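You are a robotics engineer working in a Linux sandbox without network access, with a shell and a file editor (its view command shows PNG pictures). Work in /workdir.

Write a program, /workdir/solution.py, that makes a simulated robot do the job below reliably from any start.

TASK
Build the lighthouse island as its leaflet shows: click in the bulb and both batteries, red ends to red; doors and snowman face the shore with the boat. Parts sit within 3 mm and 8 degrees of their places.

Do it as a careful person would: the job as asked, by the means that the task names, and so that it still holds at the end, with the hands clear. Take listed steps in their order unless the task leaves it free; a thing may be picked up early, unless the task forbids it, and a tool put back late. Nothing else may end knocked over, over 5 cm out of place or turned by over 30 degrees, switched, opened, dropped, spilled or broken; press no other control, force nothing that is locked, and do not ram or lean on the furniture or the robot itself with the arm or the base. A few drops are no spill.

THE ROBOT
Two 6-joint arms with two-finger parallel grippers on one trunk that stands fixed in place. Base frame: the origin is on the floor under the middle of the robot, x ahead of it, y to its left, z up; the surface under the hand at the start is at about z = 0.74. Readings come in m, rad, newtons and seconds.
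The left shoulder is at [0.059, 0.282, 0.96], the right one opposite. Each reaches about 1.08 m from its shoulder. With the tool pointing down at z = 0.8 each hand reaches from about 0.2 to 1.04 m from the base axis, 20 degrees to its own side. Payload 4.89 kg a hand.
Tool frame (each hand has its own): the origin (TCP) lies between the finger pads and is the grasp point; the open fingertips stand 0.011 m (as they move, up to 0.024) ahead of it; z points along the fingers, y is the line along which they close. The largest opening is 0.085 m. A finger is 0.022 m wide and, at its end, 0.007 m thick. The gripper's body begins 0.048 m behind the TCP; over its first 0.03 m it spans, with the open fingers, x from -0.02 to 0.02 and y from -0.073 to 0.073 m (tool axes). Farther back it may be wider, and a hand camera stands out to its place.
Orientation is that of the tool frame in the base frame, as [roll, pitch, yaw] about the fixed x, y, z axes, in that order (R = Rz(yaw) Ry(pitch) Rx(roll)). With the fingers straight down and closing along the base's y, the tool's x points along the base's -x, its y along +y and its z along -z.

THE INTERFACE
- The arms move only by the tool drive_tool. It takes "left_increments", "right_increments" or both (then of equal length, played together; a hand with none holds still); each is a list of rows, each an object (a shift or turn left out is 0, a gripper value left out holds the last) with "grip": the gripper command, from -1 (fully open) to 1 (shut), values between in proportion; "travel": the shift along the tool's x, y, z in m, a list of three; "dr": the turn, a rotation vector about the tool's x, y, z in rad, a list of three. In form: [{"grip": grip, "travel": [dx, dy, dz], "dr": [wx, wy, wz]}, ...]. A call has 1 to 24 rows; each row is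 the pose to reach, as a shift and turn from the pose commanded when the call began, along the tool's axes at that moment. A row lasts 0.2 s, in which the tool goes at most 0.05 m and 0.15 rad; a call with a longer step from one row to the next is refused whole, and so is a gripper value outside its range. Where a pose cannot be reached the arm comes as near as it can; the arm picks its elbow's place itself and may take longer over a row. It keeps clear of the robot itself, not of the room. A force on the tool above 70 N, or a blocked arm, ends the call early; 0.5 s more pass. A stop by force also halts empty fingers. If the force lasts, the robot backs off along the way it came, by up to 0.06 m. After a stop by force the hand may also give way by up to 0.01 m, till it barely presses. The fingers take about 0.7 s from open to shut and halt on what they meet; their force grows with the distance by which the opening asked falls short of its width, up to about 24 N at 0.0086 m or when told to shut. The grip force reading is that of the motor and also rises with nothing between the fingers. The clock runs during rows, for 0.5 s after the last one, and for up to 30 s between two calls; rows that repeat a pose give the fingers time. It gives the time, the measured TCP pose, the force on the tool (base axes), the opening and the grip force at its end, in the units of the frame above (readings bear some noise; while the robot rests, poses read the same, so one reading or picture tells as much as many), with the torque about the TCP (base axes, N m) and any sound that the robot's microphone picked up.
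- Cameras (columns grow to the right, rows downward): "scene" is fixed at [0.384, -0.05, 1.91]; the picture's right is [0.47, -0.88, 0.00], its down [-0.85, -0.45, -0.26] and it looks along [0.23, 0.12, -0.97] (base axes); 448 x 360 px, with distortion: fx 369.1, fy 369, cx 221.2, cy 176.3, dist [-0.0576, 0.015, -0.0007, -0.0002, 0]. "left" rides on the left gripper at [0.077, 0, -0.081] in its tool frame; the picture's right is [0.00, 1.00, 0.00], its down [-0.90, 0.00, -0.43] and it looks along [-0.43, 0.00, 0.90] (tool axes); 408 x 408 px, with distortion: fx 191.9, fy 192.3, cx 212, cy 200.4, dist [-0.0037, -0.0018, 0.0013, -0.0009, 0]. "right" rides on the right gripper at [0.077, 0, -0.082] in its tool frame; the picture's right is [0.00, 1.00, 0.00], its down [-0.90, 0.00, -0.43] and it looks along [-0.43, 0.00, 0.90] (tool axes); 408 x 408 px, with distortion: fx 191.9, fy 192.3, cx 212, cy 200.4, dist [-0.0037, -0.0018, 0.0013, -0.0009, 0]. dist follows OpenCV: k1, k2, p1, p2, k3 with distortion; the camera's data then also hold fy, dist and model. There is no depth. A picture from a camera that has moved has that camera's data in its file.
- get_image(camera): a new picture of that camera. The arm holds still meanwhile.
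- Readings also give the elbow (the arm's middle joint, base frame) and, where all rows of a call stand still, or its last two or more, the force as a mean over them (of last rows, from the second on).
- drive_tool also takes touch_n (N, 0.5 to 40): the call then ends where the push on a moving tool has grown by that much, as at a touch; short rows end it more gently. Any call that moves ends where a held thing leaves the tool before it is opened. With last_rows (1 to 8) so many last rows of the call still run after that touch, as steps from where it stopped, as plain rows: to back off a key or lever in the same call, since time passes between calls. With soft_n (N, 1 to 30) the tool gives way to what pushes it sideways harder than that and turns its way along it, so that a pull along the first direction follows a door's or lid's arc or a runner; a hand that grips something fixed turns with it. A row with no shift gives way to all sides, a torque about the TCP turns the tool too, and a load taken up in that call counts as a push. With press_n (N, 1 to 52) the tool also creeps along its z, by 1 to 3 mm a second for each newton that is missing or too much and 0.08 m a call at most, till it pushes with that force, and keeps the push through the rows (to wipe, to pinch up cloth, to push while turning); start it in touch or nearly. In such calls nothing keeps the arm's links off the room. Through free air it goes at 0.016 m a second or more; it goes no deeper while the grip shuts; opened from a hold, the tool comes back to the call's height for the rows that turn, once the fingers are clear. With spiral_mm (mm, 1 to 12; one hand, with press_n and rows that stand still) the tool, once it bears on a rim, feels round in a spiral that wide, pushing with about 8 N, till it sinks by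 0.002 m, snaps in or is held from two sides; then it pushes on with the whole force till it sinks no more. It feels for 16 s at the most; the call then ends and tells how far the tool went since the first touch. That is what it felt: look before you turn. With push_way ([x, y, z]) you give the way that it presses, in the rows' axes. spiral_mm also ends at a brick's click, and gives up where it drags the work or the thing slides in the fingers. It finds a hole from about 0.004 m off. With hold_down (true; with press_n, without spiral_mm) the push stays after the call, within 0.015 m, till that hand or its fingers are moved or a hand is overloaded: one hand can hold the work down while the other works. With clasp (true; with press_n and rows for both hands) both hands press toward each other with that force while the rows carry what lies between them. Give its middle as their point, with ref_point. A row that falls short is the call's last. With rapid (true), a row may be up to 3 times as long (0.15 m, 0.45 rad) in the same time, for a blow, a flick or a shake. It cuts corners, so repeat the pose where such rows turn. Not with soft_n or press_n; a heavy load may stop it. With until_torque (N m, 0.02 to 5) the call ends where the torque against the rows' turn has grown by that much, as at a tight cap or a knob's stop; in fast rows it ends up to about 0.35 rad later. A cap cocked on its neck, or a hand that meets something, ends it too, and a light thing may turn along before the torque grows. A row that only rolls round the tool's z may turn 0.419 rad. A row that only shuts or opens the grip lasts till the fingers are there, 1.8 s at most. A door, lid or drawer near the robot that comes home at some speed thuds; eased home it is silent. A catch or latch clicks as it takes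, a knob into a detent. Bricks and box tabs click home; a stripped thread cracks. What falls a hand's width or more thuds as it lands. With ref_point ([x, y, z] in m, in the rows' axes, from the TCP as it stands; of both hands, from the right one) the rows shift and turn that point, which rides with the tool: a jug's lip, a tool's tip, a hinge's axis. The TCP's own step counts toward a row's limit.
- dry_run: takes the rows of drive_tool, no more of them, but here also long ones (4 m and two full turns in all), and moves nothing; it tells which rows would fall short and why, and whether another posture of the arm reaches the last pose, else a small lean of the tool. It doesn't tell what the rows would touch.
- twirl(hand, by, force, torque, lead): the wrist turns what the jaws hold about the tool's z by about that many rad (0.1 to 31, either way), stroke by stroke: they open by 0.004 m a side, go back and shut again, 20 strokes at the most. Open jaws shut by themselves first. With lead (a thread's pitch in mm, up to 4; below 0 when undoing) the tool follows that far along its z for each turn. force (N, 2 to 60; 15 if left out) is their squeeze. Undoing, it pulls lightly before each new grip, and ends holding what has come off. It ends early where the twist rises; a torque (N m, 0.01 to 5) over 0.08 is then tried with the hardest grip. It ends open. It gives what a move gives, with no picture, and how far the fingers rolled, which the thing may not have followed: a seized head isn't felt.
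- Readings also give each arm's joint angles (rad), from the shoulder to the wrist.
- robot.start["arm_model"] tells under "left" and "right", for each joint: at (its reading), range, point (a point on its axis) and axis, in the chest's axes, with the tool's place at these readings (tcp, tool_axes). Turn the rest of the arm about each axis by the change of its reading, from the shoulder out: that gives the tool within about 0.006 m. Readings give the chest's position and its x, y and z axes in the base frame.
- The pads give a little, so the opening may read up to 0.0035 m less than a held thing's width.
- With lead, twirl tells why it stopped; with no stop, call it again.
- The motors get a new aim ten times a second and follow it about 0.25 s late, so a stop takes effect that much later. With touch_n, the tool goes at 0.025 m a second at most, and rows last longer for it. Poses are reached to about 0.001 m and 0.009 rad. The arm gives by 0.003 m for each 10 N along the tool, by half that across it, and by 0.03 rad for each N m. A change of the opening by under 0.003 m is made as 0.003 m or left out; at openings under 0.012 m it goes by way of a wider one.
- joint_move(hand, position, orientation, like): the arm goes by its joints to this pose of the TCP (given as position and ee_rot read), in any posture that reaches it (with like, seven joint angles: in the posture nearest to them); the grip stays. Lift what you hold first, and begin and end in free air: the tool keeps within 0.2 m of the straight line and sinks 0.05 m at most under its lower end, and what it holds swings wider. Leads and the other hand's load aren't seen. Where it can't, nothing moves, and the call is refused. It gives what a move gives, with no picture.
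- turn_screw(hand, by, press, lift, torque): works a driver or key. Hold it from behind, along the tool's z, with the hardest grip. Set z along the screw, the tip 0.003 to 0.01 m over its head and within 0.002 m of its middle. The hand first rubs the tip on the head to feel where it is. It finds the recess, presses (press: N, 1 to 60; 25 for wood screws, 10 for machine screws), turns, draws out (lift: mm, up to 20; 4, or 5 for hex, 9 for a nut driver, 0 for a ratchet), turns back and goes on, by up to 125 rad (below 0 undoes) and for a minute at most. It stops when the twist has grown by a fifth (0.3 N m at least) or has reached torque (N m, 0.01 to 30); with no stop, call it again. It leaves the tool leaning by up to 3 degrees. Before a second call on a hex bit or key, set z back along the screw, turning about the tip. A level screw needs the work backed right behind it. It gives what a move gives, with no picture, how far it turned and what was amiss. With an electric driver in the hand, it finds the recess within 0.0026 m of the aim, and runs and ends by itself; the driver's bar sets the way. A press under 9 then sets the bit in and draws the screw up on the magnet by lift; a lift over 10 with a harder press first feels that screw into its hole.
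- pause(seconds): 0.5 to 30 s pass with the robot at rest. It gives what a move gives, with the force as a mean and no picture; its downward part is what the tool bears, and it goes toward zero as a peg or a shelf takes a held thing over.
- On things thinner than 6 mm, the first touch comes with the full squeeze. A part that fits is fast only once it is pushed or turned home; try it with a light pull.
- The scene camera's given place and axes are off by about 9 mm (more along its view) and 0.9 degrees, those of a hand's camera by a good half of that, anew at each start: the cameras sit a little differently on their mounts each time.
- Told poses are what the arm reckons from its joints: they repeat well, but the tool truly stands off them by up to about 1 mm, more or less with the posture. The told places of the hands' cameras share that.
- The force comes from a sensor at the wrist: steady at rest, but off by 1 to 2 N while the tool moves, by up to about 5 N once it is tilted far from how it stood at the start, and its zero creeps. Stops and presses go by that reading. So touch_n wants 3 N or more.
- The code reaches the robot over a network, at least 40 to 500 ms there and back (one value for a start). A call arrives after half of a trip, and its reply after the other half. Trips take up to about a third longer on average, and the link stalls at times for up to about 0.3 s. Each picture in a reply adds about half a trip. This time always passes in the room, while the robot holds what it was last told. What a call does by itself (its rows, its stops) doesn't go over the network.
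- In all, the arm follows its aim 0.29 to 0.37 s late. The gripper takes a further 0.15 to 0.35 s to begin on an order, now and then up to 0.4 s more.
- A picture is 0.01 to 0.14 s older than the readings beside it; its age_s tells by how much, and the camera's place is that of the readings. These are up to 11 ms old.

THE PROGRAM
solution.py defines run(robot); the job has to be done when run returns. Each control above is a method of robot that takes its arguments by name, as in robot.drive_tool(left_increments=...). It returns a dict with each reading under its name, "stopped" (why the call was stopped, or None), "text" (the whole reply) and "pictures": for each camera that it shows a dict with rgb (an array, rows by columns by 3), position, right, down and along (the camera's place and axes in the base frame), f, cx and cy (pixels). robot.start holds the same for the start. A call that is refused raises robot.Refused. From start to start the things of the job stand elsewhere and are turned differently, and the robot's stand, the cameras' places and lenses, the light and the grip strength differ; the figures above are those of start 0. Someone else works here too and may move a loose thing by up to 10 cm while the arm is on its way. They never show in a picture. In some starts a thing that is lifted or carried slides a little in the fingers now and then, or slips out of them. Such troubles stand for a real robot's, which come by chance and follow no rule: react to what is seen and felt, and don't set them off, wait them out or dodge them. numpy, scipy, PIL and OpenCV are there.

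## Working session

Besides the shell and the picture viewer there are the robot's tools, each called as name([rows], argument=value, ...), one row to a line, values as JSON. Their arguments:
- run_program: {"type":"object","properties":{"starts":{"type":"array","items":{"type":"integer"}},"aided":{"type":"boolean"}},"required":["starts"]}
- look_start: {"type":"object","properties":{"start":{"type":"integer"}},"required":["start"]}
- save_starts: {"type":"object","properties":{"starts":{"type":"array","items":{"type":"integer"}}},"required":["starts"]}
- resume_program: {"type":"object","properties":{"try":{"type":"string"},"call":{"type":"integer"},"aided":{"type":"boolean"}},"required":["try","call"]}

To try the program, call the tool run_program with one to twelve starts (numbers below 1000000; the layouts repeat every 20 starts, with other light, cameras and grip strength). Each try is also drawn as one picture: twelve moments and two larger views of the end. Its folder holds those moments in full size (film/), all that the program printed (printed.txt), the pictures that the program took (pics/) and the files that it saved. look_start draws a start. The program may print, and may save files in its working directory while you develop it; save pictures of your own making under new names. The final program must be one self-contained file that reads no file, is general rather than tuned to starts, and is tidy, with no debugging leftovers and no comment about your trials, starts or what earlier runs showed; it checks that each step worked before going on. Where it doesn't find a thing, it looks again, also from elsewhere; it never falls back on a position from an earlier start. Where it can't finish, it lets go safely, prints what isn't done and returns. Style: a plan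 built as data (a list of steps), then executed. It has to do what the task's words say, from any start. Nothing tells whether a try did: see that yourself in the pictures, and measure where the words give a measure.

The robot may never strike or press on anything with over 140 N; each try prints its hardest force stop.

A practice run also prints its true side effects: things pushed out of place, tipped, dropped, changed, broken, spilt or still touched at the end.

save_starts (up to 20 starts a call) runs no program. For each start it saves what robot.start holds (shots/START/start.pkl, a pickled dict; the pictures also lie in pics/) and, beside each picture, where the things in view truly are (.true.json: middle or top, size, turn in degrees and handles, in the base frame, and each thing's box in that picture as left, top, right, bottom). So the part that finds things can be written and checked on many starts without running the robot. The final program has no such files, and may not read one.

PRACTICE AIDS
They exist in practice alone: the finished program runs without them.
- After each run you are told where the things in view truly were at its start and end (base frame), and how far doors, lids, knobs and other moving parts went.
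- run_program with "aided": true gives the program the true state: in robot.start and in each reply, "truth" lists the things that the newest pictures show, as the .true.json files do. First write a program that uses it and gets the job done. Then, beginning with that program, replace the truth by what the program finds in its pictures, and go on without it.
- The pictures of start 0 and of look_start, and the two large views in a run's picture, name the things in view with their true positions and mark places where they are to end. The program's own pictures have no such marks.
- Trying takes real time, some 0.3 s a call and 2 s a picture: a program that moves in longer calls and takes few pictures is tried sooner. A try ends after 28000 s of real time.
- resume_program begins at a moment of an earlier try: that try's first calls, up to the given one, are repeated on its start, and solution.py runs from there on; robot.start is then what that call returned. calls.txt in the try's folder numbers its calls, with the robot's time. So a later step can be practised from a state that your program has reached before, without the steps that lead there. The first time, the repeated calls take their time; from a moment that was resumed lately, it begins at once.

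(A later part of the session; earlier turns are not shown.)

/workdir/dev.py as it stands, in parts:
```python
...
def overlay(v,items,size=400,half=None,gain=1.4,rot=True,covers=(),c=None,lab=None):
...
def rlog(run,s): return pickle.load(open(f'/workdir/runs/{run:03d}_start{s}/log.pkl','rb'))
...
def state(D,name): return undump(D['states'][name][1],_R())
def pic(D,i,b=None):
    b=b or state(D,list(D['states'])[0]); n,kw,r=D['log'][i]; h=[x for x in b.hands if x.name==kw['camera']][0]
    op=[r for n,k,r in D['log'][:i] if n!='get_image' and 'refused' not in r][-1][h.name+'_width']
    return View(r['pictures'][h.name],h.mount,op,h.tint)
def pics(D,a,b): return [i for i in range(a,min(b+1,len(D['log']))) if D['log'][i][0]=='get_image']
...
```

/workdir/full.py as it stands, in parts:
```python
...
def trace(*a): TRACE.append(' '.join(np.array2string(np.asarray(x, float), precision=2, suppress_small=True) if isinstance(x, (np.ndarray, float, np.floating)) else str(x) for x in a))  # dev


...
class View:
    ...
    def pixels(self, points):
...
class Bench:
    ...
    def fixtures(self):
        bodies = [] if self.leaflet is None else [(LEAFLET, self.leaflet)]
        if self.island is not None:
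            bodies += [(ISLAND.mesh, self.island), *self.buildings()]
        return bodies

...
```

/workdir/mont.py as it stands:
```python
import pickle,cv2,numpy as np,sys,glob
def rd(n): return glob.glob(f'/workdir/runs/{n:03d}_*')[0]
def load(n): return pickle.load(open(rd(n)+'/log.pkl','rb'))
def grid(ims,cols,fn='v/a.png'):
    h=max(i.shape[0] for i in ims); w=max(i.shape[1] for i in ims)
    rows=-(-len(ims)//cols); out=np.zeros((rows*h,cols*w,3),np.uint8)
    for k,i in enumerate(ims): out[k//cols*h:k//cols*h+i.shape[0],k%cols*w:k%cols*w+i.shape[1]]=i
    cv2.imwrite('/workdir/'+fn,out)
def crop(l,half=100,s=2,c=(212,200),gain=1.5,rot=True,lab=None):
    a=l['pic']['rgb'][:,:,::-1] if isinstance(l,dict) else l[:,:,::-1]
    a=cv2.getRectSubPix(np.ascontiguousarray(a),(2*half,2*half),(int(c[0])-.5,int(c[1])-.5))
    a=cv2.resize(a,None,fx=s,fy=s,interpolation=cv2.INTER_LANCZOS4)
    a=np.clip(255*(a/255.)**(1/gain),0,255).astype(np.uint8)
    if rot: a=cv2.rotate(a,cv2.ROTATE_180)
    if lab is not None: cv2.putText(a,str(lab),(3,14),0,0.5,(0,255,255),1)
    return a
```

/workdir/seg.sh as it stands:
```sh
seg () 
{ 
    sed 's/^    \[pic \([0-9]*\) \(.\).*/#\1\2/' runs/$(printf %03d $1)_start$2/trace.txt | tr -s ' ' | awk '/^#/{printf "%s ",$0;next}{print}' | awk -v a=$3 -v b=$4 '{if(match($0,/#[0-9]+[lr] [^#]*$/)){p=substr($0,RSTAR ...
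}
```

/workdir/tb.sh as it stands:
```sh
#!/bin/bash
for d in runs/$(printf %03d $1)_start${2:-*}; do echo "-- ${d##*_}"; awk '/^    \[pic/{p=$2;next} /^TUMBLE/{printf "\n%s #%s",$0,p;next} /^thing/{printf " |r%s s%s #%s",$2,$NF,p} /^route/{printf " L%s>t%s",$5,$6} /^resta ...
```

```bash
cd /workdir && cat > dr.sh <<'E'
#!/bin/bash
# dr.sh run : one line for each step with events
for d in runs/$(printf %03d $1)_start${2:-*}; do echo "-- ${d##*_}"; tr -s ' ' < $d/trace.txt | awk '/^ \[pic/{p=$2;next} /^==/{n=$0; sub(/ [0-9]+$/,"",n); if(n!=st){ if(ev) print substr(st,4) ":" l; l="";ev=0; st=n} next} /^DROP/{x=$0; sub(/.*\[/,"[",x); l=l" DROP"x"#"p; ev=1} /^thing/{z=$(NF-1); sub(/\]/,"",z); l=l" |r"$2(z>0.75?"S":"")" "$NF} /^restage/{l=l" RESTAGE";ev=1} /^ SLID/{l=l" SLID"$2; ev=1} /^set /&&!/ 0 -?[0-3]\.?[0-9]* \[/{l=l" s"; ev=1} /^TROUBLE|FAILED|anew|Error|^PRINT no /{x=$0; sub(/TROUBLE the /,"",x); if(x!~/slipped/||l!~/DROP[^|]*$/) l=l" <"x" #"p">"; ev=1} END{if(ev) print substr(st,4) ":" l}' | cut -c1-${3:-260} | head -${4:-16}; done
E
chmod +x dr.sh; ./dr.sh 22
```

```text
-- start0
front battery: |r0 0.67 DROP[0.87 0.12 0.8 ]#78 |r0 0.58
cottage: |r0 0.66 <cottage is not as it was seen #109> |r0 0.63
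medium ring: |r0 0.81 DROP[0.56 0.11 0.85]#192
gallery: |r0 0.6 DROP[0.56 0.14 0.87]#262
back palm trunk: |r0 0.68 DROP[ 0.75 -0.15 0.84]#347
back palm crown: |r0 0.76 DROP[ 0.69 -0.23 0.81]#408 |r0 0.76
snowman: |r0 0.63 DROP[ 0.83 -0.22 0.81]#458 |r0 0.56
-- start2
cottage: |r0 0.73 DROP[ 0.64 -0.26 0.81]#100
roof: |r0 0.87 DROP[ 0.55 -0.25 0.82]#129
bulb: |r0 0.64 DROP[0.65 0.11 0.91]#239
front palm trunk: |r0 0.6 DROP[ 0.82 -0.33 0.84]#324 |r0 0.66
snowman: |r0 0.59 DROP[ 0.54 -0.04 0.83]#384
boat: |r0 0.55 DROP[0.77 0.1 0.8 ]#444 |r2 0.51 |r0 0.56
-- start3
widest ring: |r0 0.77 DROP[0.78 0.38 0.8 ]#136 |r0 0.75
narrowest ring: |r0 0.8 DROP[0.73 0.23 0.83]#205
gallery: |r0 0.62 DROP[0.75 0.23 0.82]#232 |r0 0.6
bulb: |r0 0.77 DROP[0.63 0.1 0.94]#255
bulb: |r0 0.81 RESTAGE |r0 0.78
front palm trunk: |r0 0.68 DROP[ 0.55 -0.12 0.84]#348
snowman: |r0 0.6 DROP[ 0.51 -0.17 0.81]#409
-- start5
back battery: |r0 0.7 <battery slipped out of the fingers #53> |r0 0.57
front battery: |r0 0.52 RESTAGE |r0 0.68
roof: |r0 0.83 <roof is not as it was seen #133> |r0 0.78
medium ring: |r0 0.72 DROP[0.68 0.22 0.8 ]#188 |r0 0.68
narrow ring: |r0 0.78 DROP[0.53 0.06 0.8 ]#212
gallery: |r0 0.64 DROP[0.61 0.04 0.81]#252
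bulb: |r0 0.76 DROP[ 0.74 -0.06 0.8 ]#279
pane: |r0 0.81 DROP[0.97 0.27 0.81]#320 |r0 0.83
back palm trunk: |r0 0.73 SLID0.03 <back palm trunk has turned in the fingers #360> |r0 0.71
front palm crown: |r0 0.69 DROP[ 0.6 -0.32 0.81]#416
boat: |r0 0.47 s s s s
-- start7
back battery: |r0 0.66 DROP[0.65 0.04 0.81]#53 |r0 0.65
cottage: |r0 0.63 DROP[ 0.82 -0.41 0.81]#115 |r0 0.56
roof: |r0 0.83 DROP[ 0.51 -0.02 0.86]#145
medium ring: |r0 0.8 DROP[0.56 0.24 0.8 ]#210 |r0 0.72
bulb: |r0 0.67 DROP[0.5 0.12 0.83]#272
bulb: |r0 0.62 <bulb cannot be got at #281> |r0 0.51 <bulb cannot be got at #283> |r1 0.38 <bulb cannot be got at #285> |r0 0.54 <bulb cannot be got at #287> |r0 0.53 <bulb cannot be got at #289> |r0 0.55 <bulb cannot be got at #291> |r0 0.54 <bulb cannot be g
-- start9
cottage: |r0 0.6 s s
wide ring: |r0 0.75 DROP[0.71 0.18 0.82]#150
wide ring: |r1 0.41 <wide ring is not as it was seen #161>
wide ring: |r0 0.42 <wide ring is not as it was seen #169>
wide ring: |r2 0.37 <wide ring is not as it was seen #185>
wide ring: |r0 0.36 RESTAGE <bulb is not as it was seen #201> |r0 0.36 RESTAGE |r0 0.42 <wide ring cannot be got at #217> |r0 0.39 <wide ring cannot be got at #221> |r0 0.42 <wide ring is not as it was seen #235>
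wide ring: <PRINT no wide ring is to be seen #335>
```

```bash
cd /workdir && cat > cr.py <<'E'
# cr.py half run:start:i,j:x,y[,z] ... crops round a world point (with the bench's loose things overlaid if OV=1)
import sys,os
from dev import *
out=[]; half=int(sys.argv[1])
for spec in sys.argv[2:]:
    r,s,ii,p=spec.split(':'); D=rlog(int(r),int(s)); p=np.array([*map(float,p.split(',')),0.755][:3]); S=sorted([(v[0],k) for k,v in D['states'].items() if v])
    for i in ii.split(','):
        i=pics(D,int(i),int(i)+30)[0]; b=state(D,([k for j,k in S if j>=i]+[S[-1][1]])[0]); v=pic(D,i,b)
        items=[t.body for t in b.bench.loose+b.bench.mistaken[-1:] if np.linalg.norm(t.spot[:2,3]-p[:2])<0.04] if os.environ.get('OV') else []
        out.append(overlay(v,items,330,half=half,c=np.clip(np.round(v.pixels(p)),half//2,408-half//2).astype(int),lab=f'{s}#{i}',covers=b.bench.fixtures()))
grid(out,min(4,len(out)))
E
. ./seg.sh; seg 22 7 272 290 | grep -v "^lag\|^check\|^island"| cut -c1-120; seg 22 9 150 235 | grep -v "^lag\|^check\|^island\|^front\|^==\|^PRINT" | cut -c1-130 | head -50; python cr.py 60 22:7:275,281,283,285:0.43,0.07 22:9:153,161,169,185,201,217,221,235:0.724,0.173,0.77
```

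```text
#272l held [ 0.37 -0.03 0.02] 0.81
DROP bulb [0.5 0.12 0.83]
PRINT bulb: the bulb slipped out of the fingers
TROUBLE the bulb slipped out of the fingers
== roof 275
#277l #279l check roof [-0.93 -0.69 0.14] 0.86
== gallery 279
#281l check gallery [ 0.11 -0.37 0. ] 0.7
== bulb 281
thing 0 [0.51 0.1 0.74] 0.62
PRINT bulb: the bulb cannot be got at
TROUBLE the bulb cannot be got at
#283l thing 0 [0.51 0.1 0.74] 0.51
PRINT bulb: the bulb cannot be got at
TROUBLE the bulb cannot be got at
#285l thing 1 [0.5 0.1 0.74] 0.38
PRINT bulb: the bulb cannot be got at
TROUBLE the bulb cannot be got at
#287l thing 0 [0.51 0.1 0.74] 0.54
PRINT bulb: the bulb cannot be got at
TROUBLE the bulb cannot be got at
#289l thing 0 [0.51 0.1 0.74] 0.53
PRINT bulb: the bulb cannot be got at
TROUBLE the bulb cannot be got at
#150l held [ 0.09 0.43 -0. ] 0.83
DROP wide ring [0.71 0.18 0.82]
TROUBLE the wide ring slipped out of the fingers
#155l #157l check roof [-0.08 0.43 -0.28] 0.9
#159l island [-0.1 -0.19] -0.07 0.48
thing 1 [0.72 0.17 0.74] 0.41
route left 8.15 85.86 -52. 0. 14.
#161l refind wide ring 0.26 [-0.71 0.67] 2.86
others [(0, 0.3), (2, 0.28)]
TROUBLE the wide ring is not as it was seen
#163l #165l check roof [-0.08 -0.22 0.12] 0.89
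#167l island [0.11 0.05] 0.05 0.45
thing 0 [0.73 0.18 0.74] 0.42
route left 6.72 90. -20. 0. 14.
#169l refind wide ring 0.24 [-7.74 2.76] 0.
others [(1, 0.22), (2, 0.26)]
TROUBLE the wide ring is not as it was seen
#171l #173l check roof [ 0.28 0.11 -0.09] 0.91
#175l island [0.08 0.08] 0.01 0.47
#177l #179l #181l #183l thing 2 [0.72 0.16 0.74] 0.37
route left 14.52 90. -52. 95. 14.
#185l refind wide ring 0.25 [-0.49 6.29] 0.
others [(0, 0.3), (1, 0.25)]
TROUBLE the wide ring is not as it was seen
#187l #189l check roof [-0.44 0.26 -0.04] 0.88
#191l island [-0.19 -0.03] -0.02 0.48
#193l #195l #197l #199l thing 0 [0.73 0.16 0.74] 0.36
restage bulb left 3.17 [0.57 0.27]
#201l refind bulb 0.26 [ 0.01 -0.52] 0.89
TROUBLE the bulb is not as it was seen
#203l thing 0 [0.73 0.16 0.74] 0.36
restage bulb left 3.46 [0.57 0.27]
#205l refind bulb 0.71 [0.91 0.42] -0.55
gripped bulb 25. [-0.13 0.42 0.32] [-0.3 -0.3 0.2]
#208l held [-0.12 0.22 -0.12] 0.73
#210l bare 289 1.
load 0.65
put down bulb [0.57 0.27] -0.86 -0.17 [-0.2 0. 0.7]
#213l #217l thing 0 [0.74 0.16 0.74] 0.42
TROUBLE the wide ring cannot be got at
#219l #221l thing 0 [0.73 0.16 0.74] 0.39
TROUBLE the wide ring cannot be got at
#223l #225l #227l #229l #231l #233l thing 0 [0.74 0.17 0.74] 0.42
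route left 7.09 -90. 30. 0. 14.
#235l refind wide ring 0.11 [-13.32 -13.14] 0.
others [(1, 0.27)]
TROUBLE the wide ring is not as it was seen
```

View /workdir/v/a.png

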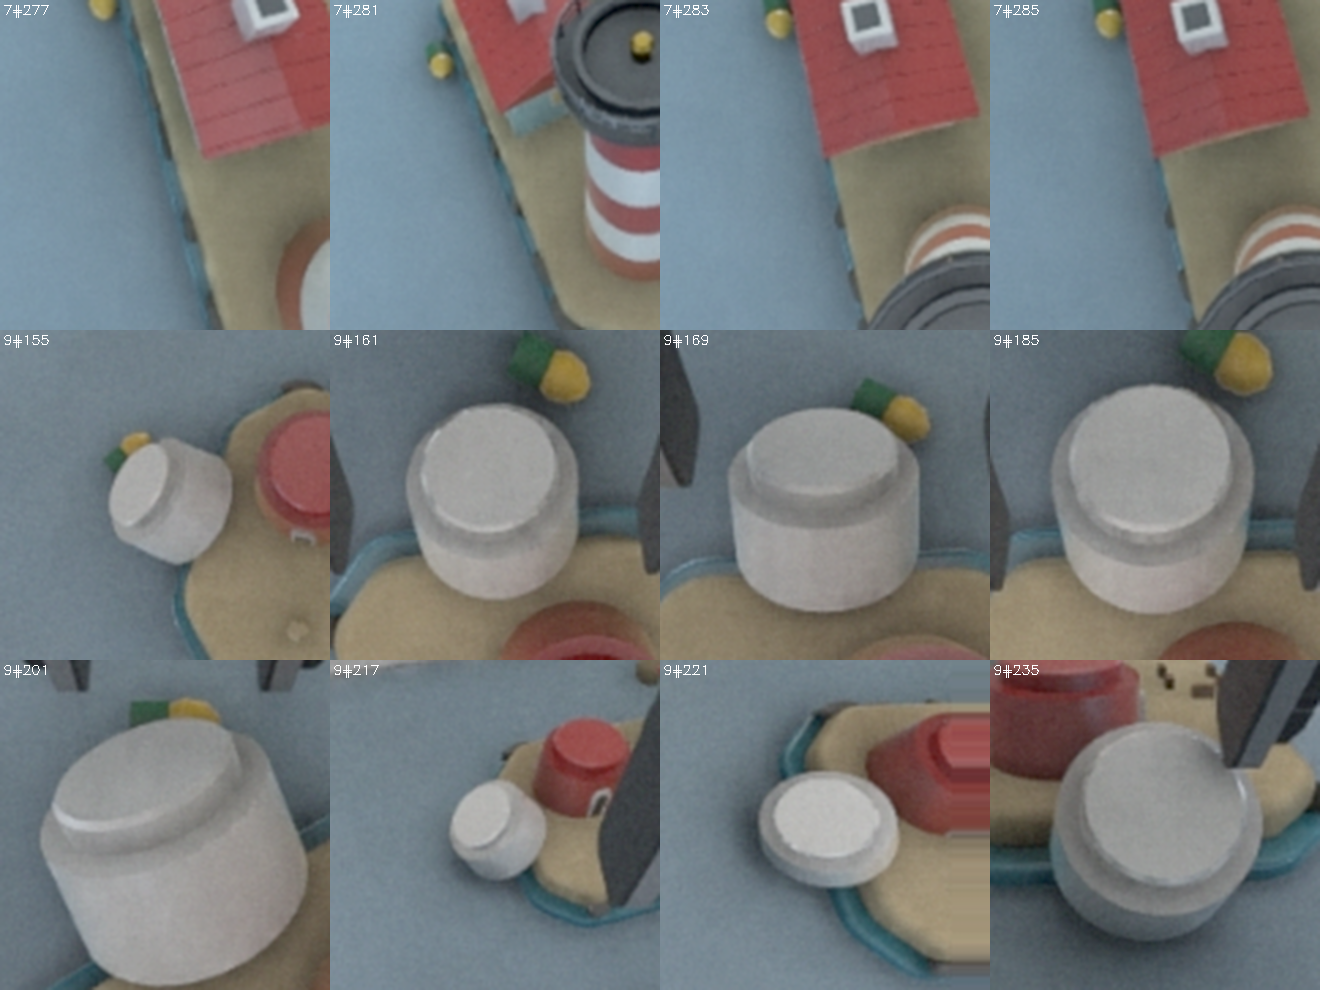

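```bash
cd /workdir && ls && wc -l src/*.py && cat src/a_geom.py src/b_parts.py
```

```text
P_base.pkl
P_base2.pkl
__pycache__
an1.py
an2.py
ba.py
build.sh
c1.log
c2.log
col.py
core.py
cr.py
dev.py
dev_main.py
devlog.py
dr.sh
drops.txt
e1.py
e2.py
e3.py
e4.py
e5.py
e6.py
e7.py
e8.py
ed.py
ev.sh
final.py
final_v1.py
full.py
geo.py
held.py
holds_16_0.pkl
holds_16_4.pkl
lib.py
m2.py
m3.py
m4.py
m5.py
m_base.py
m_parts.py
meas.py
mkfinal.sh
mode.txt
mont.py
pics
rect.py
replay.py
runs
seg.sh
sh.py
shots
solution.py
src
src_v1
src_v2
start0
t1.py
t10.py
t11.py
t2.py
t20.py
t21.py
t22.pkl
t22.py
t23.py
t24.py
t25.py
t26.py
t27.py
t28.py
t29.py
t3.py
t30.py
t31.py
t32.py
t33.py
t34.py
t35.py
t36.py
t37.py
t38.py
t39.py
t4.py
t40.py
t41.py
t42.py
t43.py
t44.py
t45.py
t46.py
t47.py
t48.py
t49.py
t5.py
t50.py
t51.py
t6.py
t7.py
t8.py
t9.py
tb.sh
tr.py
tt.sh
v
vb.py
   199 src/a_geom.py
   268 src/b_parts.py
   261 src/c_view.py
   227 src/d_find.py
   318 src/e_arm.py
   184 src/f_bench.py
   604 src/g_job.py
  2061 total
"""Builds the lighthouse island in the order of its leaflet.

The hand cameras are calibrated on the island, the parts are found by matching
their shapes, and each is fetched, measured in the hand, set in by touch and
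checked in a picture. Shapes are given in millimetres, poses in metres.
"""
from collections import Counter, namedtuple
from dataclasses import dataclass, replace
from functools import cached_property, lru_cache
from itertools import islice, product

import cv2
import numpy as np
from scipy.optimize import least_squares
from scipy.spatial.transform import Rotation

MM = 1e-3
DEG = np.pi / 180
DEGREES = np.arange(360) * DEG
UP = np.array([0.0, 0.0, 1.0])
TABLE = 0.74
SAND = TABLE + 0.024
WORK_HALF_WIDTH = 0.58
TRACE = []  # dev
def trace(*a): TRACE.append(' '.join(np.array2string(np.asarray(x, float), precision=2, suppress_small=True) if isinstance(x, (np.ndarray, float, np.floating)) else str(x) for x in a))  # dev


# ---------------------------------------------------------------- poses

def unit(v):
    v = np.asarray(v, float)
    return v / np.maximum(np.linalg.norm(v, axis=-1, keepdims=True), 1e-12)


def wrap(angle):
    return (angle + np.pi) % (2 * np.pi) - np.pi


def frame(place=(0, 0, 0), axes=None, yaw=0.0):
    pose = np.eye(4)
    pose[:3, 3] = place
    c, s = np.cos(yaw), np.sin(yaw)
    pose[:3, :3] = [[c, -s, 0], [s, c, 0], [0, 0, 1]] if axes is None else axes
    return pose


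def twist(x):
    """The pose for a shift and a rotation vector."""
    return frame(x[:3], cv2.Rodrigues(np.array(x[3:6], float))[0])


def untwist(pose):
    return np.r_[pose[:3, 3], Rotation.from_matrix(pose[:3, :3]).as_rotvec()]


def inverse(pose):
    return frame(-pose[:3, :3].T @ pose[:3, 3], pose[:3, :3].T)


def apply(pose, points):
    return np.asarray(points, float) @ pose[:3, :3].T + pose[:3, 3]


def shifted(pose, by):
    return frame(pose[:3, 3] + by, pose[:3, :3])


def yaw_of(pose):
    return np.arctan2(-pose[0, 1], pose[1, 1])


def angle_between(a, b):
    return np.arccos(np.clip(unit(a) @ unit(b), -1, 1))


def gap(a, b):
    return np.linalg.norm(a[:3, 3] - b[:3, 3])


# ---------------------------------------------------------------- shapes

def skin(loops, colours):
    """A surface over anticlockwise loops of points, with a colour for each band."""
    n = len(loops[0])
    i = np.arange(n)
    j = (i + 1) % n
    if isinstance(colours, str):
        colours = [colours] * (len(loops) - 1)
    faces = [np.r_[np.c_[i, j, j + n], np.c_[i, j + n, i + n]] + k * n for k in range(len(loops) - 1)]
    return np.concatenate(loops), np.concatenate(faces), np.repeat(colours, 2 * n)


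def loft(outlines, colours):
    return skin([np.c_[xy, np.full(len(xy), z)] for xy, z in outlines], colours)


def lathe(profile, colours, n=32, at=(0, 0)):
    a = np.arange(n) * 2 * np.pi / n
    circle = np.c_[np.cos(a), np.sin(a)] * (1 + (np.pi / n) ** 2 / 3)
    return loft([(at + r * circle, z) for r, z in profile], colours)


def disc(r, z0, z1, colour, at=(0, 0), n=16):
    return lathe([(0, z0), (r, z0), (r, z1), (0, z1)], colour, n, at)


def prism(outline, z0, z1, colour):
    xy = np.array(outline, float)
    a, b = xy[1] - xy[0], xy[2] - xy[1]
    xy = xy if a[0] * b[1] > a[1] * b[0] else xy[::-1]
    middle = np.tile(xy.mean(0), (len(xy), 1))
    return loft([(middle, z0), (xy, z0), (xy, z1), (middle, z1)], colour)


def rectangle(x0, x1, y0, y1):
    return np.array([(x0, y0), (x1, y0), (x1, y1), (x0, y1)], float)


def box(x0, x1, y0, y1, z0, z1, colour):
    return prism(rectangle(x0, x1, y0, y1), z0, z1, colour)


def moved(piece, pose):
    return (apply(pose, piece[0]),) + piece[1:]


Z_TO_X = frame(axes=[[0, 0, 1], [1, 0, 0], [0, 1, 0]])


class Mesh:
    """Coloured triangles. A clear thing shows by its hoops instead: radius, height, bright (1) or dark (-1)."""

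    def __init__(self, pieces, hoops=()):
        around = np.arange(36) * 10 * DEG
        self.hoops = np.array([(r * MM * np.cos(a), r * MM * np.sin(a), z * MM, shade)
                               for r, z, shade in hoops for a in around]).reshape(-1, 4)
        self.points = np.concatenate([p[0] for p in pieces]) * MM
        starts = np.cumsum([0] + [len(p[0]) for p in pieces])
        owner = np.repeat(np.arange(len(pieces)), np.diff(starts))
        _, first, same = np.unique(np.c_[np.round(self.points * 1e6) + 0.0, owner], axis=0,
                                   return_index=True, return_inverse=True)
        faces = first[same.ravel()][np.concatenate([p[1] + s for p, s in zip(pieces, starts)])]
        a, b, c = self.points[faces.T]
        normals = np.cross(b - a, c - a)
        real = np.linalg.norm(normals, axis=1) > 1e-12
        self.faces, self.normals = faces[real], unit(normals[real])
        self.colours = np.concatenate([p[2] for p in pieces])[real]
        self.opaque = self.colours != "glass"
        sides = {}
        for k, face in enumerate(self.faces.tolist()):
            for ends in zip(face, face[1:] + face[:1]):
                sides.setdefault((min(ends), max(ends)), []).append(k)
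        self.edges = np.array(list(sides))
        self.sides = np.array([(s[0], s[-1]) for s in sides.values()])
        p, q = self.sides.T
        self.sharp = ((self.normals[p] * self.normals[q]).sum(1) < 0.8) | (self.colours[p] != self.colours[q])
        self.sharp |= p == q
        self.middle = (self.points.min(0) + self.points.max(0)) / 2

    @cached_property
    def cloud(self):
        """Points along all edges, thinned to one in 5 mm."""
        a, b = self.points[self.edges.T]
        points = np.concatenate([self.points] + [a + share * (b - a) for share in np.linspace(0, 1, 16)[1:-1]])
        return points[np.unique(np.floor(points / (5 * MM)), axis=0, return_index=True)[1]]

    @cached_property
    def coat(self):
        """Points all over the faces, less than 2 mm apart."""
        def shares(a, b):
            return np.linspace(0, 1, 2 + int(np.linalg.norm(b - a) / (1.4 * MM)))[:, None]

        points = []
        for corners in self.points[self.faces]:
            lengths = np.linalg.norm(np.roll(corners, 1, 0) - np.roll(corners, 2, 0), axis=1)
            a, b, c = corners[np.argsort(lengths)]
            points.append((a + shares(a, b)[:, None] * (b + shares(b, c) * (c - b) - a)).reshape(-1, 3))
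        return np.concatenate(points)

    def facing(self, eye):
        """Which faces the eye has the front of; glass is looked through."""
        return (((eye - self.points[self.faces[:, 0]]) * self.normals).sum(1) > 0) & self.opaque

    def cast(self, eye, rays):
        """How far each unit ray from the eye goes till it meets a face, and which."""
        front = np.flatnonzero(self.facing(eye))
        if not len(front):
            return np.full(len(rays), np.inf), np.zeros(len(rays), int)
        a, b, c = self.points[self.faces[front].T] - eye
        ab, bc, ca = (rays @ np.cross(p, q).T for p, q in ((a, b), (b, c), (c, a)))
        volume = (np.cross(a, b) * c).sum(1)
        depth = np.where((ab <= 0) & (bc <= 0) & (ca <= 0), volume / np.minimum(ab + bc + ca, -1e-15), np.inf)
        return depth.min(1), front[depth.argmin(1)]

    def hides(self, pose, eye, points):
        ways = (points - eye) @ pose[:3, :3]
        return self.cast(apply(inverse(pose), eye), unit(ways))[0] < np.linalg.norm(ways, axis=1) - 0.6 * MM


# ---------------------------------------------------------------- the kit

def octagon(x, y, cut):
    half = np.array([(x - cut, -y), (x, cut - y), (x, y - cut), (x - cut, y)])
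    return np.r_[half, -half]


def slab(x, y, cut, z0, z1, r, colour):
    """An octagonal slab whose top edge is rounded."""
    bends = [(r - r * np.cos(a), z1 - r + r * np.sin(a)) for a in np.arange(4) * 30 * DEG]
    outlines = [(octagon(x - k, y - k, cut - 0.586 * k), z) for k, z in [(0, z0), *bends]]
    return loft(outlines + [(np.zeros((8, 2)), z1)], colour)


def island_mesh():
    pieces = [slab(139.4, 74.3, 27.4, 0.3, 12.5, 9, "blue"), slab(132.9, 69, 28, 12.5, 23.6, 5.2, "sand"),
              disc(23.35, 24, 29.3, "white", (-85, 18), 32), box(-13.3, 57.3, 1.75, 54.25, 24, 29.9, "dark")]
    for y in (13.5, 42.5):
        pieces += [box(48.2, 51.1, y - 4.7, y + 4.7, 30, 40.9, "red"),
                   box(-7, -4.2, y - 4.7, y + 4.7, 30, 40.9, "white")]
        pieces += [box(13.2, 30.8, y + s * 7.5, y + s * 10.4, 30, 37.1, "dark") for s in (1, -1)]
    pieces += [disc(3.95, 24, 31.4, "sand", at) for at in ((106, 36), (100, -38), (-80, -46))]
    pieces += [box(x - 3.75, x + 3.75, -46 + s * 10.65, -46 + s * 14.35, 24, 29.2, "brown")
               for x in (4, -16) for s in (1, -1)]
    return Mesh(pieces + [box(-32.9, -29.1, -50.75, -41.25, 24, 29.2, "brown")])


def ring_mesh(r, colour):
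    return Mesh([lathe([(0, 7.5), (r - 5, 7.5), (r - 5, 0), (r, 0), (r - 2.3, 26), (r - 7.7, 26), (r - 7.7, 31.8),
                        (r - 8.9, 33), (0, 33)], colour)])


def battery_mesh():
    body = lathe([(0, -24.7), (6.8, -24.7), (6.8, 10.9), (6.8, 24.5), (0, 24.5)], ["blue", "blue", "red", "red"], 20)
    return Mesh([moved(body, Z_TO_X)])


def cottage_mesh():
    outer, inner = rectangle(-39, 39, -30, 30), rectangle(-36, 36, -27, 27)
    return Mesh([loft([(inner, 0), (outer, 0), (outer, 37.6), (inner, 37.6), (inner, 0)], "mint")])


def roof_mesh():
    return Mesh([box(-35.3, 35.3, -26.4, 26.4, 0, 7.5, "white"),
                 moved(prism([(-34.2, 7.5), (34.2, 7.5), (0, 26.5)], -43, 43, "red"), Z_TO_X),
                 box(-7.9, 7.9, -7.9, 7.9, 22, 43.3, "white")])


def gallery_mesh():
    return Mesh([lathe([(0, 7.5), (13, 7.5), (13, 0), (18, 0), (26.9, 8), (26.9, 12), (20.6, 12), (20.6, 16.6),
                        (17.4, 16.6), (17.4, 12), (0, 12)], "dark"),
                 lathe([(0, 12), (3.4, 12), (3.4, 18.8), (2.4, 19.8), (0, 19.8)], "yellow", 12),
                 lathe([(25.1, 19.7), (26.5, 19.7), (26.5, 21.1), (25.1, 21.1), (25.1, 19.7)], "glass")])


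def bulb_mesh():
    return Mesh([lathe([(0, 0), (6.4, 0), (6.4, 11.2), (5.7, 11.21), (7.2, 15.2), (6.1, 21.1), (2, 25.2), (0, 25.2)],
                       ["green"] * 3 + ["yellow"] * 4, 20)])


def pane_mesh():
    return Mesh([lathe([(14.3, 0), (17, 0), (17, 36), (14.3, 36), (14.3, 0)], "glass")],
                [(16.1, 0.4, 1), (16, 7, -1), (16, 27.2, -1), (15.6, 36.1, 1)])


def dome_mesh():
    return Mesh([lathe([(0, 0), (13.3, 0), (13.3, 6.7), (19.9, 6.7), (19.9, 9.7), (14.2, 16), (5.9, 20.5),
                        (5.9, 29.2), (3, 34), (0, 34)], "red")])


def trunk_mesh():
    return Mesh([lathe([(0, 0), (12, 0), (6.7, 14), (6.1, 63.8), (4, 63.8), (4, 71.6), (3, 72.6), (0, 72.6)],
                       "brown", 20)])


def crown_mesh():
    stations = ((7.5, 2.6, 12.2), (11.9, 5.1, 14.9), (21.2, 5.4, 11.3), (28.7, 0.5, 1.3))
    leaf = skin([np.array([(r, -w, z - 0.6), (r, w, z - 0.6), (r, w, z), (r, -w, z)]) for r, w, z in stations],
                "green")
    stem = lathe([(0, 0), (8.1, 0), (8.1, 10.6), (6.7, 11.6), (6.6, 25.6), (2.8, 28.8), (0, 28.8)], "green", 16)
    return Mesh([moved(leaf, frame(yaw=k * 2 * np.pi / 7)) for k in range(7)] + [stem])


def snowman_mesh():
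    return Mesh([lathe([(0, 0), (12, 0), (14, 6.7), (12.1, 14.8), (6.9, 18.9), (9.7, 23.3), (9.5, 27.1), (8.6, 30.4),
                        (5.7, 34.1), (6.8, 36.7), (6.8, 41.1), (6.9, 43.7), (5.9, 43.7), (1.2, 51.5), (1.8, 53),
                        (0, 54.6)], ["sand"] * 10 + ["white", "white", "red", "white", "white"], 20)])


def boat_mesh():
    def deck(k):
        return np.array([(k - 30, k - 11.9), (9.1 - 0.3 * k, k - 13.9), (31.3 - 2 * k, 0),
                         (9.1 - 0.3 * k, 13.9 - k), (k - 30, 11.9 - k)])
    keel = np.array([(-26.3, -8.7), (8.3, -8.7), (20.5, 0), (8.3, 8.7), (-26.3, 8.7)])
    hull = loft([(0 * keel, 0), (keel, 0), (deck(0.5), 13.9), (deck(0), 15.4), (deck(1.4), 15.4), (0 * keel, 15.4)],
                ["navy", "navy", "white", "white", "navy"])
    return Mesh([hull, box(-3.8, 7.9, -4.9, 4.9, 15.4, 21.5, "green"), box(-21, -7.1, -6.6, 6.6, 15.4, 25.3, "red")])


@dataclass(frozen=True)
class Grip:
    """Fingers across `width` with their ends at `tips` or `past` beyond, no corner of them under `floor`.

    They may close by `give` further. Only a final grip serves to set the part in; the others to put it down better."""
    width: float
    tips: tuple
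    floor: float
    yaws: tuple = tuple(range(0, 360, 15))
    leans: tuple = (0, 10, -10, 20, -20, 30, -30)
    final: bool = True
    past: float = 0
    give: float = 4


@dataclass(frozen=True, eq=False)
class Rest:
    """A way to lie on the table: the grips there, the part's pose over its spot, and its symmetry seen from above.

    A part that has fallen over is let go in one of the `onward` poses, which are more upright, the best first.
    Sightings are weighed by `credit`: less for an unusual rest, more for one that shows faintly."""
    grips: tuple
    pose: np.ndarray
    turns: int
    onward: tuple = ()
    credit: float = 1

    @property
    def finals(self):
        return [grip for grip in self.grips if grip.final]


@dataclass(frozen=True)
class Front:
    """Marks on a part's -y side (radius, height, bearing, angle to the plain wall beside) and their contrast.

    They count as found when they show with the share `sure` of that contrast."""
    marks: tuple
    tone: int
    contrast: float
    sure: float


@dataclass(frozen=True, eq=False)
class Kind:
    """A sort of part, its usual rest first. Its shape is the same after 1 / `symmetry` of a turn, or any turn for 0."""
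    name: str
    mesh: Mesh
    colour: str
    symmetry: int
    rests: tuple
    front: Front = None

    @property
    def upright(self):
        return next(rest for rest in self.rests if rest.pose[2, 2] > 0.99)

    @property
    def alike(self):
        """After which whole degrees of turn its shape is the same."""
        return np.arange(360) % (360 // (self.symmetry or 360)) == 0


def tilted(mesh, tilt, spin):
    """The pose over its spot of a part that is turned by `spin` and has its top tilted toward +x."""
    pose = twist((0, 0, 0, 0, tilt * DEG, 0)) @ frame(yaw=spin * DEG)
    x, _, z = apply(pose, mesh.points).T
    return shifted(pose, (-(x.min() + x.max()) / 2, 0, -z.min()))


def fallen_rest(mesh, tilt, onward, width, height, spin=0, credit=0.8, give=4):
    """A fallen part is taken across `width`, at `height` from its foot, and turned about the closing line.

    Where that cannot be done, it is first moved by its other sides."""
    pose = tilted(mesh, tilt, spin)
    grips = (Grip(width, tuple(apply(pose, height * MM * UP) / MM), 1.2, ENDWISE,
                  (0, 15, -15, 30, -30, 40, -42, -52, -60), False, 6, give),
             Grip(np.ptp(apply(pose, mesh.points)[:, 0]) / MM, (0, 0, 2), 1.5, CROSSWISE, final=False, give=8))
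    onward = tuple(shifted(tilted(mesh, lesser, spin), 4 * MM * UP) for lesser in onward)
    return Rest(grips, pose, int(tilt < 180), onward, credit)


def with_far(*grips):
    """The grips, and each once more with the leans that fetch a part from the end of the arm's reach."""
    return *grips, *(replace(grip, leans=(30, -30, 42, -42), final=False) for grip in grips)


def standing(name, mesh, colour, symmetry, *grips, front=None, falls=()):
    rests = Rest(with_far(*grips), np.eye(4), symmetry), *(fallen_rest(mesh, *fall) for fall in falls)
    return Kind(name, mesh, colour, symmetry, rests, front)


def ring(name, r, colour, front=None):
    tilts = [(95, (0, 15, 30)), (180, (95, 85))] + [(132, (30, 95))] * (r < 21)
    return standing(name, ring_mesh(r, colour), colour, 0, Grip(2 * r - 1.8, (0, 0, 8), 3), front=front,
                    falls=[(*tilt, 2 * r - 1.8, 14) for tilt in tilts])


ENDWISE, CROSSWISE = (0, 180), (90, 270)
LEAFLET = Mesh([loft([(rectangle(x, x + 3, -214, 214), 5 + 1.555 * x) for x in (0, 172)], "white")])
ISLAND = standing("island", island_mesh(), "sand", 1)
BATTERY = Kind("battery", battery_mesh(), "red", 1, (
    Rest(with_far(Grip(13.7, (0, 0, 3.5), 1.5, ENDWISE),
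                  *(Grip(49.2, (0, y, 2), 1.5, CROSSWISE, final=False) for y in (6, -6))),
         frame((0, 0, 6.85 * MM)), 1),))
COTTAGE = standing("cottage", cottage_mesh(), "mint", 2, Grip(60, (0, 0, 20), 10, ENDWISE),
                   Grip(78, (0, 0, 20), 10, CROSSWISE, final=False),
                   front=Front(((30.3, 8, 0, 24), (30.3, 14, 0, 24), (30.3, 25, 0, 24)), 1, 0.7, 0.5))
ROOF = standing("roof", roof_mesh(), "red", 2, Grip(15.8, (0, 0, 26), 23.5, ENDWISE),
                Grip(15.8, (0, 0, 28.5), 24, CROSSWISE))
WIDEST = ring("widest ring", 29, "red",
              Front(tuple((29.3, z, bearing, 22) for z in (8, 14) for bearing in (-6, 0, 6)), 1, -0.6, 0.55))
WIDE = ring("wide ring", 26.8, "white")
MEDIUM = ring("medium ring", 24.6, "red")
NARROW = ring("narrow ring", 22.4, "white")
NARROWEST = ring("narrowest ring", 20.2, "red")
GALLERY = standing("gallery", gallery_mesh(), "dark", 0, Grip(53.6, (0, 0, 4), 2), falls=[(180, (55, 70), 53.6, 10)])
BULB = Kind("bulb", bulb_mesh(), "yellow", 0, (
    Rest((Grip(14, (7.6, 0, 1.1), 1.1, (180,), (0, 5)), Grip(14, (5, 0, 3.3), 1, (180,), (12,)),
          *with_far(Grip(14, (2.6, 0, 1.5), 1.2, ENDWISE, (0, 10, -10), False),
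                    Grip(25.2, (0, 0, 1.5), 1.2, CROSSWISE, (0,), False))),
         frame((-12.6 * MM, 0, 7 * MM)) @ Z_TO_X, 1),
    Rest((Grip(14, (0, 0, 10), 9.5, leans=(0,)),), np.eye(4), 0, credit=0.8)))
PANE = standing("pane", pane_mesh(), "glass", 0, Grip(33, (0, 0, 15), 12), falls=[(90, (0, 12), 33, 22)])
DOME = standing("dome", dome_mesh(), "red", 0, Grip(11.5, (0, 0, 21.5), 18.5), falls=[(124, (15, 30), 39.5, 9)])
TRUNK = standing("palm trunk", trunk_mesh(), "brown", 0, Grip(13, (0, 0, 42), 30), falls=[(95, (0, 8), 13, 42)])
CROWN = standing("palm crown", crown_mesh(), "green", 7, Grip(14, (0, 0, 17), 16),
                 falls=[(136, (25, 40), 55, 4, 180 / 7, 0.8, 14)])
SNOWMAN = standing("snowman", snowman_mesh(), "sand", 0, Grip(18.4, (0, 0, 21), 17.5),
                   falls=[(100, (0, 10), 18.4, 29)],
                   front=Front(((13.2, 11.5, 0, 15), (9.9, 25.3, 0, 20), (6.9, 38.3, 22, 26), (6.9, 38.3, -22, 26)),
                               0, -0.3, 0.75))
BOAT = standing("boat", boat_mesh(), "red", 1, Grip(25.2, (-9, 0, 6.5), 6, ENDWISE),
                Grip(59, (0, 0, 8), 3, CROSSWISE, final=False),
                falls=[(*tilt, 60, 12, spin, 1.1) for tilt in ((72, (0, 15)), (120, (15, 72))) for spin in (90, -90)]
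                + [(166, (60, 75), 26, 14, 0, 1.1)])


# ---------------------------------------------------------------- the hand

LENS = twist([0.077, 0, -0.0812, 0, -0.4446, 0]) @ frame(yaw=90 * DEG)
OPEN = 0.0853


def tip_length(opening):
    """How far the fingertips stand ahead of the TCP; they swing on links."""
    return np.sqrt(0.0575 ** 2 - (opening / 2 - 0.0057) ** 2) - 0.033


@lru_cache(maxsize=None)
def gripper_mesh(opening_mm):
    """The gripper as it hides things from its camera, with a small margin."""
    h, t = opening_mm / 2, tip_length(opening_mm * MM) / MM
    links = ((11.5, [(h - 0.6, t + 0.5), (h - 0.6, t - 38), (h + 8.5, t - 38), (h + 8.5, t + 0.5)]),
             (8, [(h + 7, t - 2), (h + 7, t - 38), (h + 16, t - 38), (h + 14.5, t - 12)]),
             (14, [(h + 1, t - 37), (h + 1, t - 50), (h + 26, t - 58), (h + 32, t - 47), (h + 15, t - 35)]),
             (19.5, [(h + 1, t - 43), (5, -75), (21, -84), (h + 15, t - 46)]),
             (12, [(h + 17, t - 52), (53, -82), (70, -78), (h + 33, t - 49)]))
    fingers = [moved(prism(np.array(outline) * (s, 1), -half, half, "dark"), Z_TO_X)
               for half, outline in links for s in (1, -1)]
    return Mesh(fingers + [box(-16, 16, -22, 22, -75, -48, "dark"), box(-30, 30, -45, 45, -75, -62, "dark")])


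@lru_cache(maxsize=None)
def hand_cloud(opening_mm):
    """Points all over the gripper, its camera and its stem, in the tool frame."""
    rest = Mesh([disc(39, -200, -66, "dark", n=10), disc(56, -110, -82, "dark", n=12),
                 box(60, 102, -16, 16, -116, -72, "dark"), box(35, 85, -10, 10, -135, -95, "dark")])
    return np.r_[gripper_mesh(opening_mm).cloud, rest.cloud]
```

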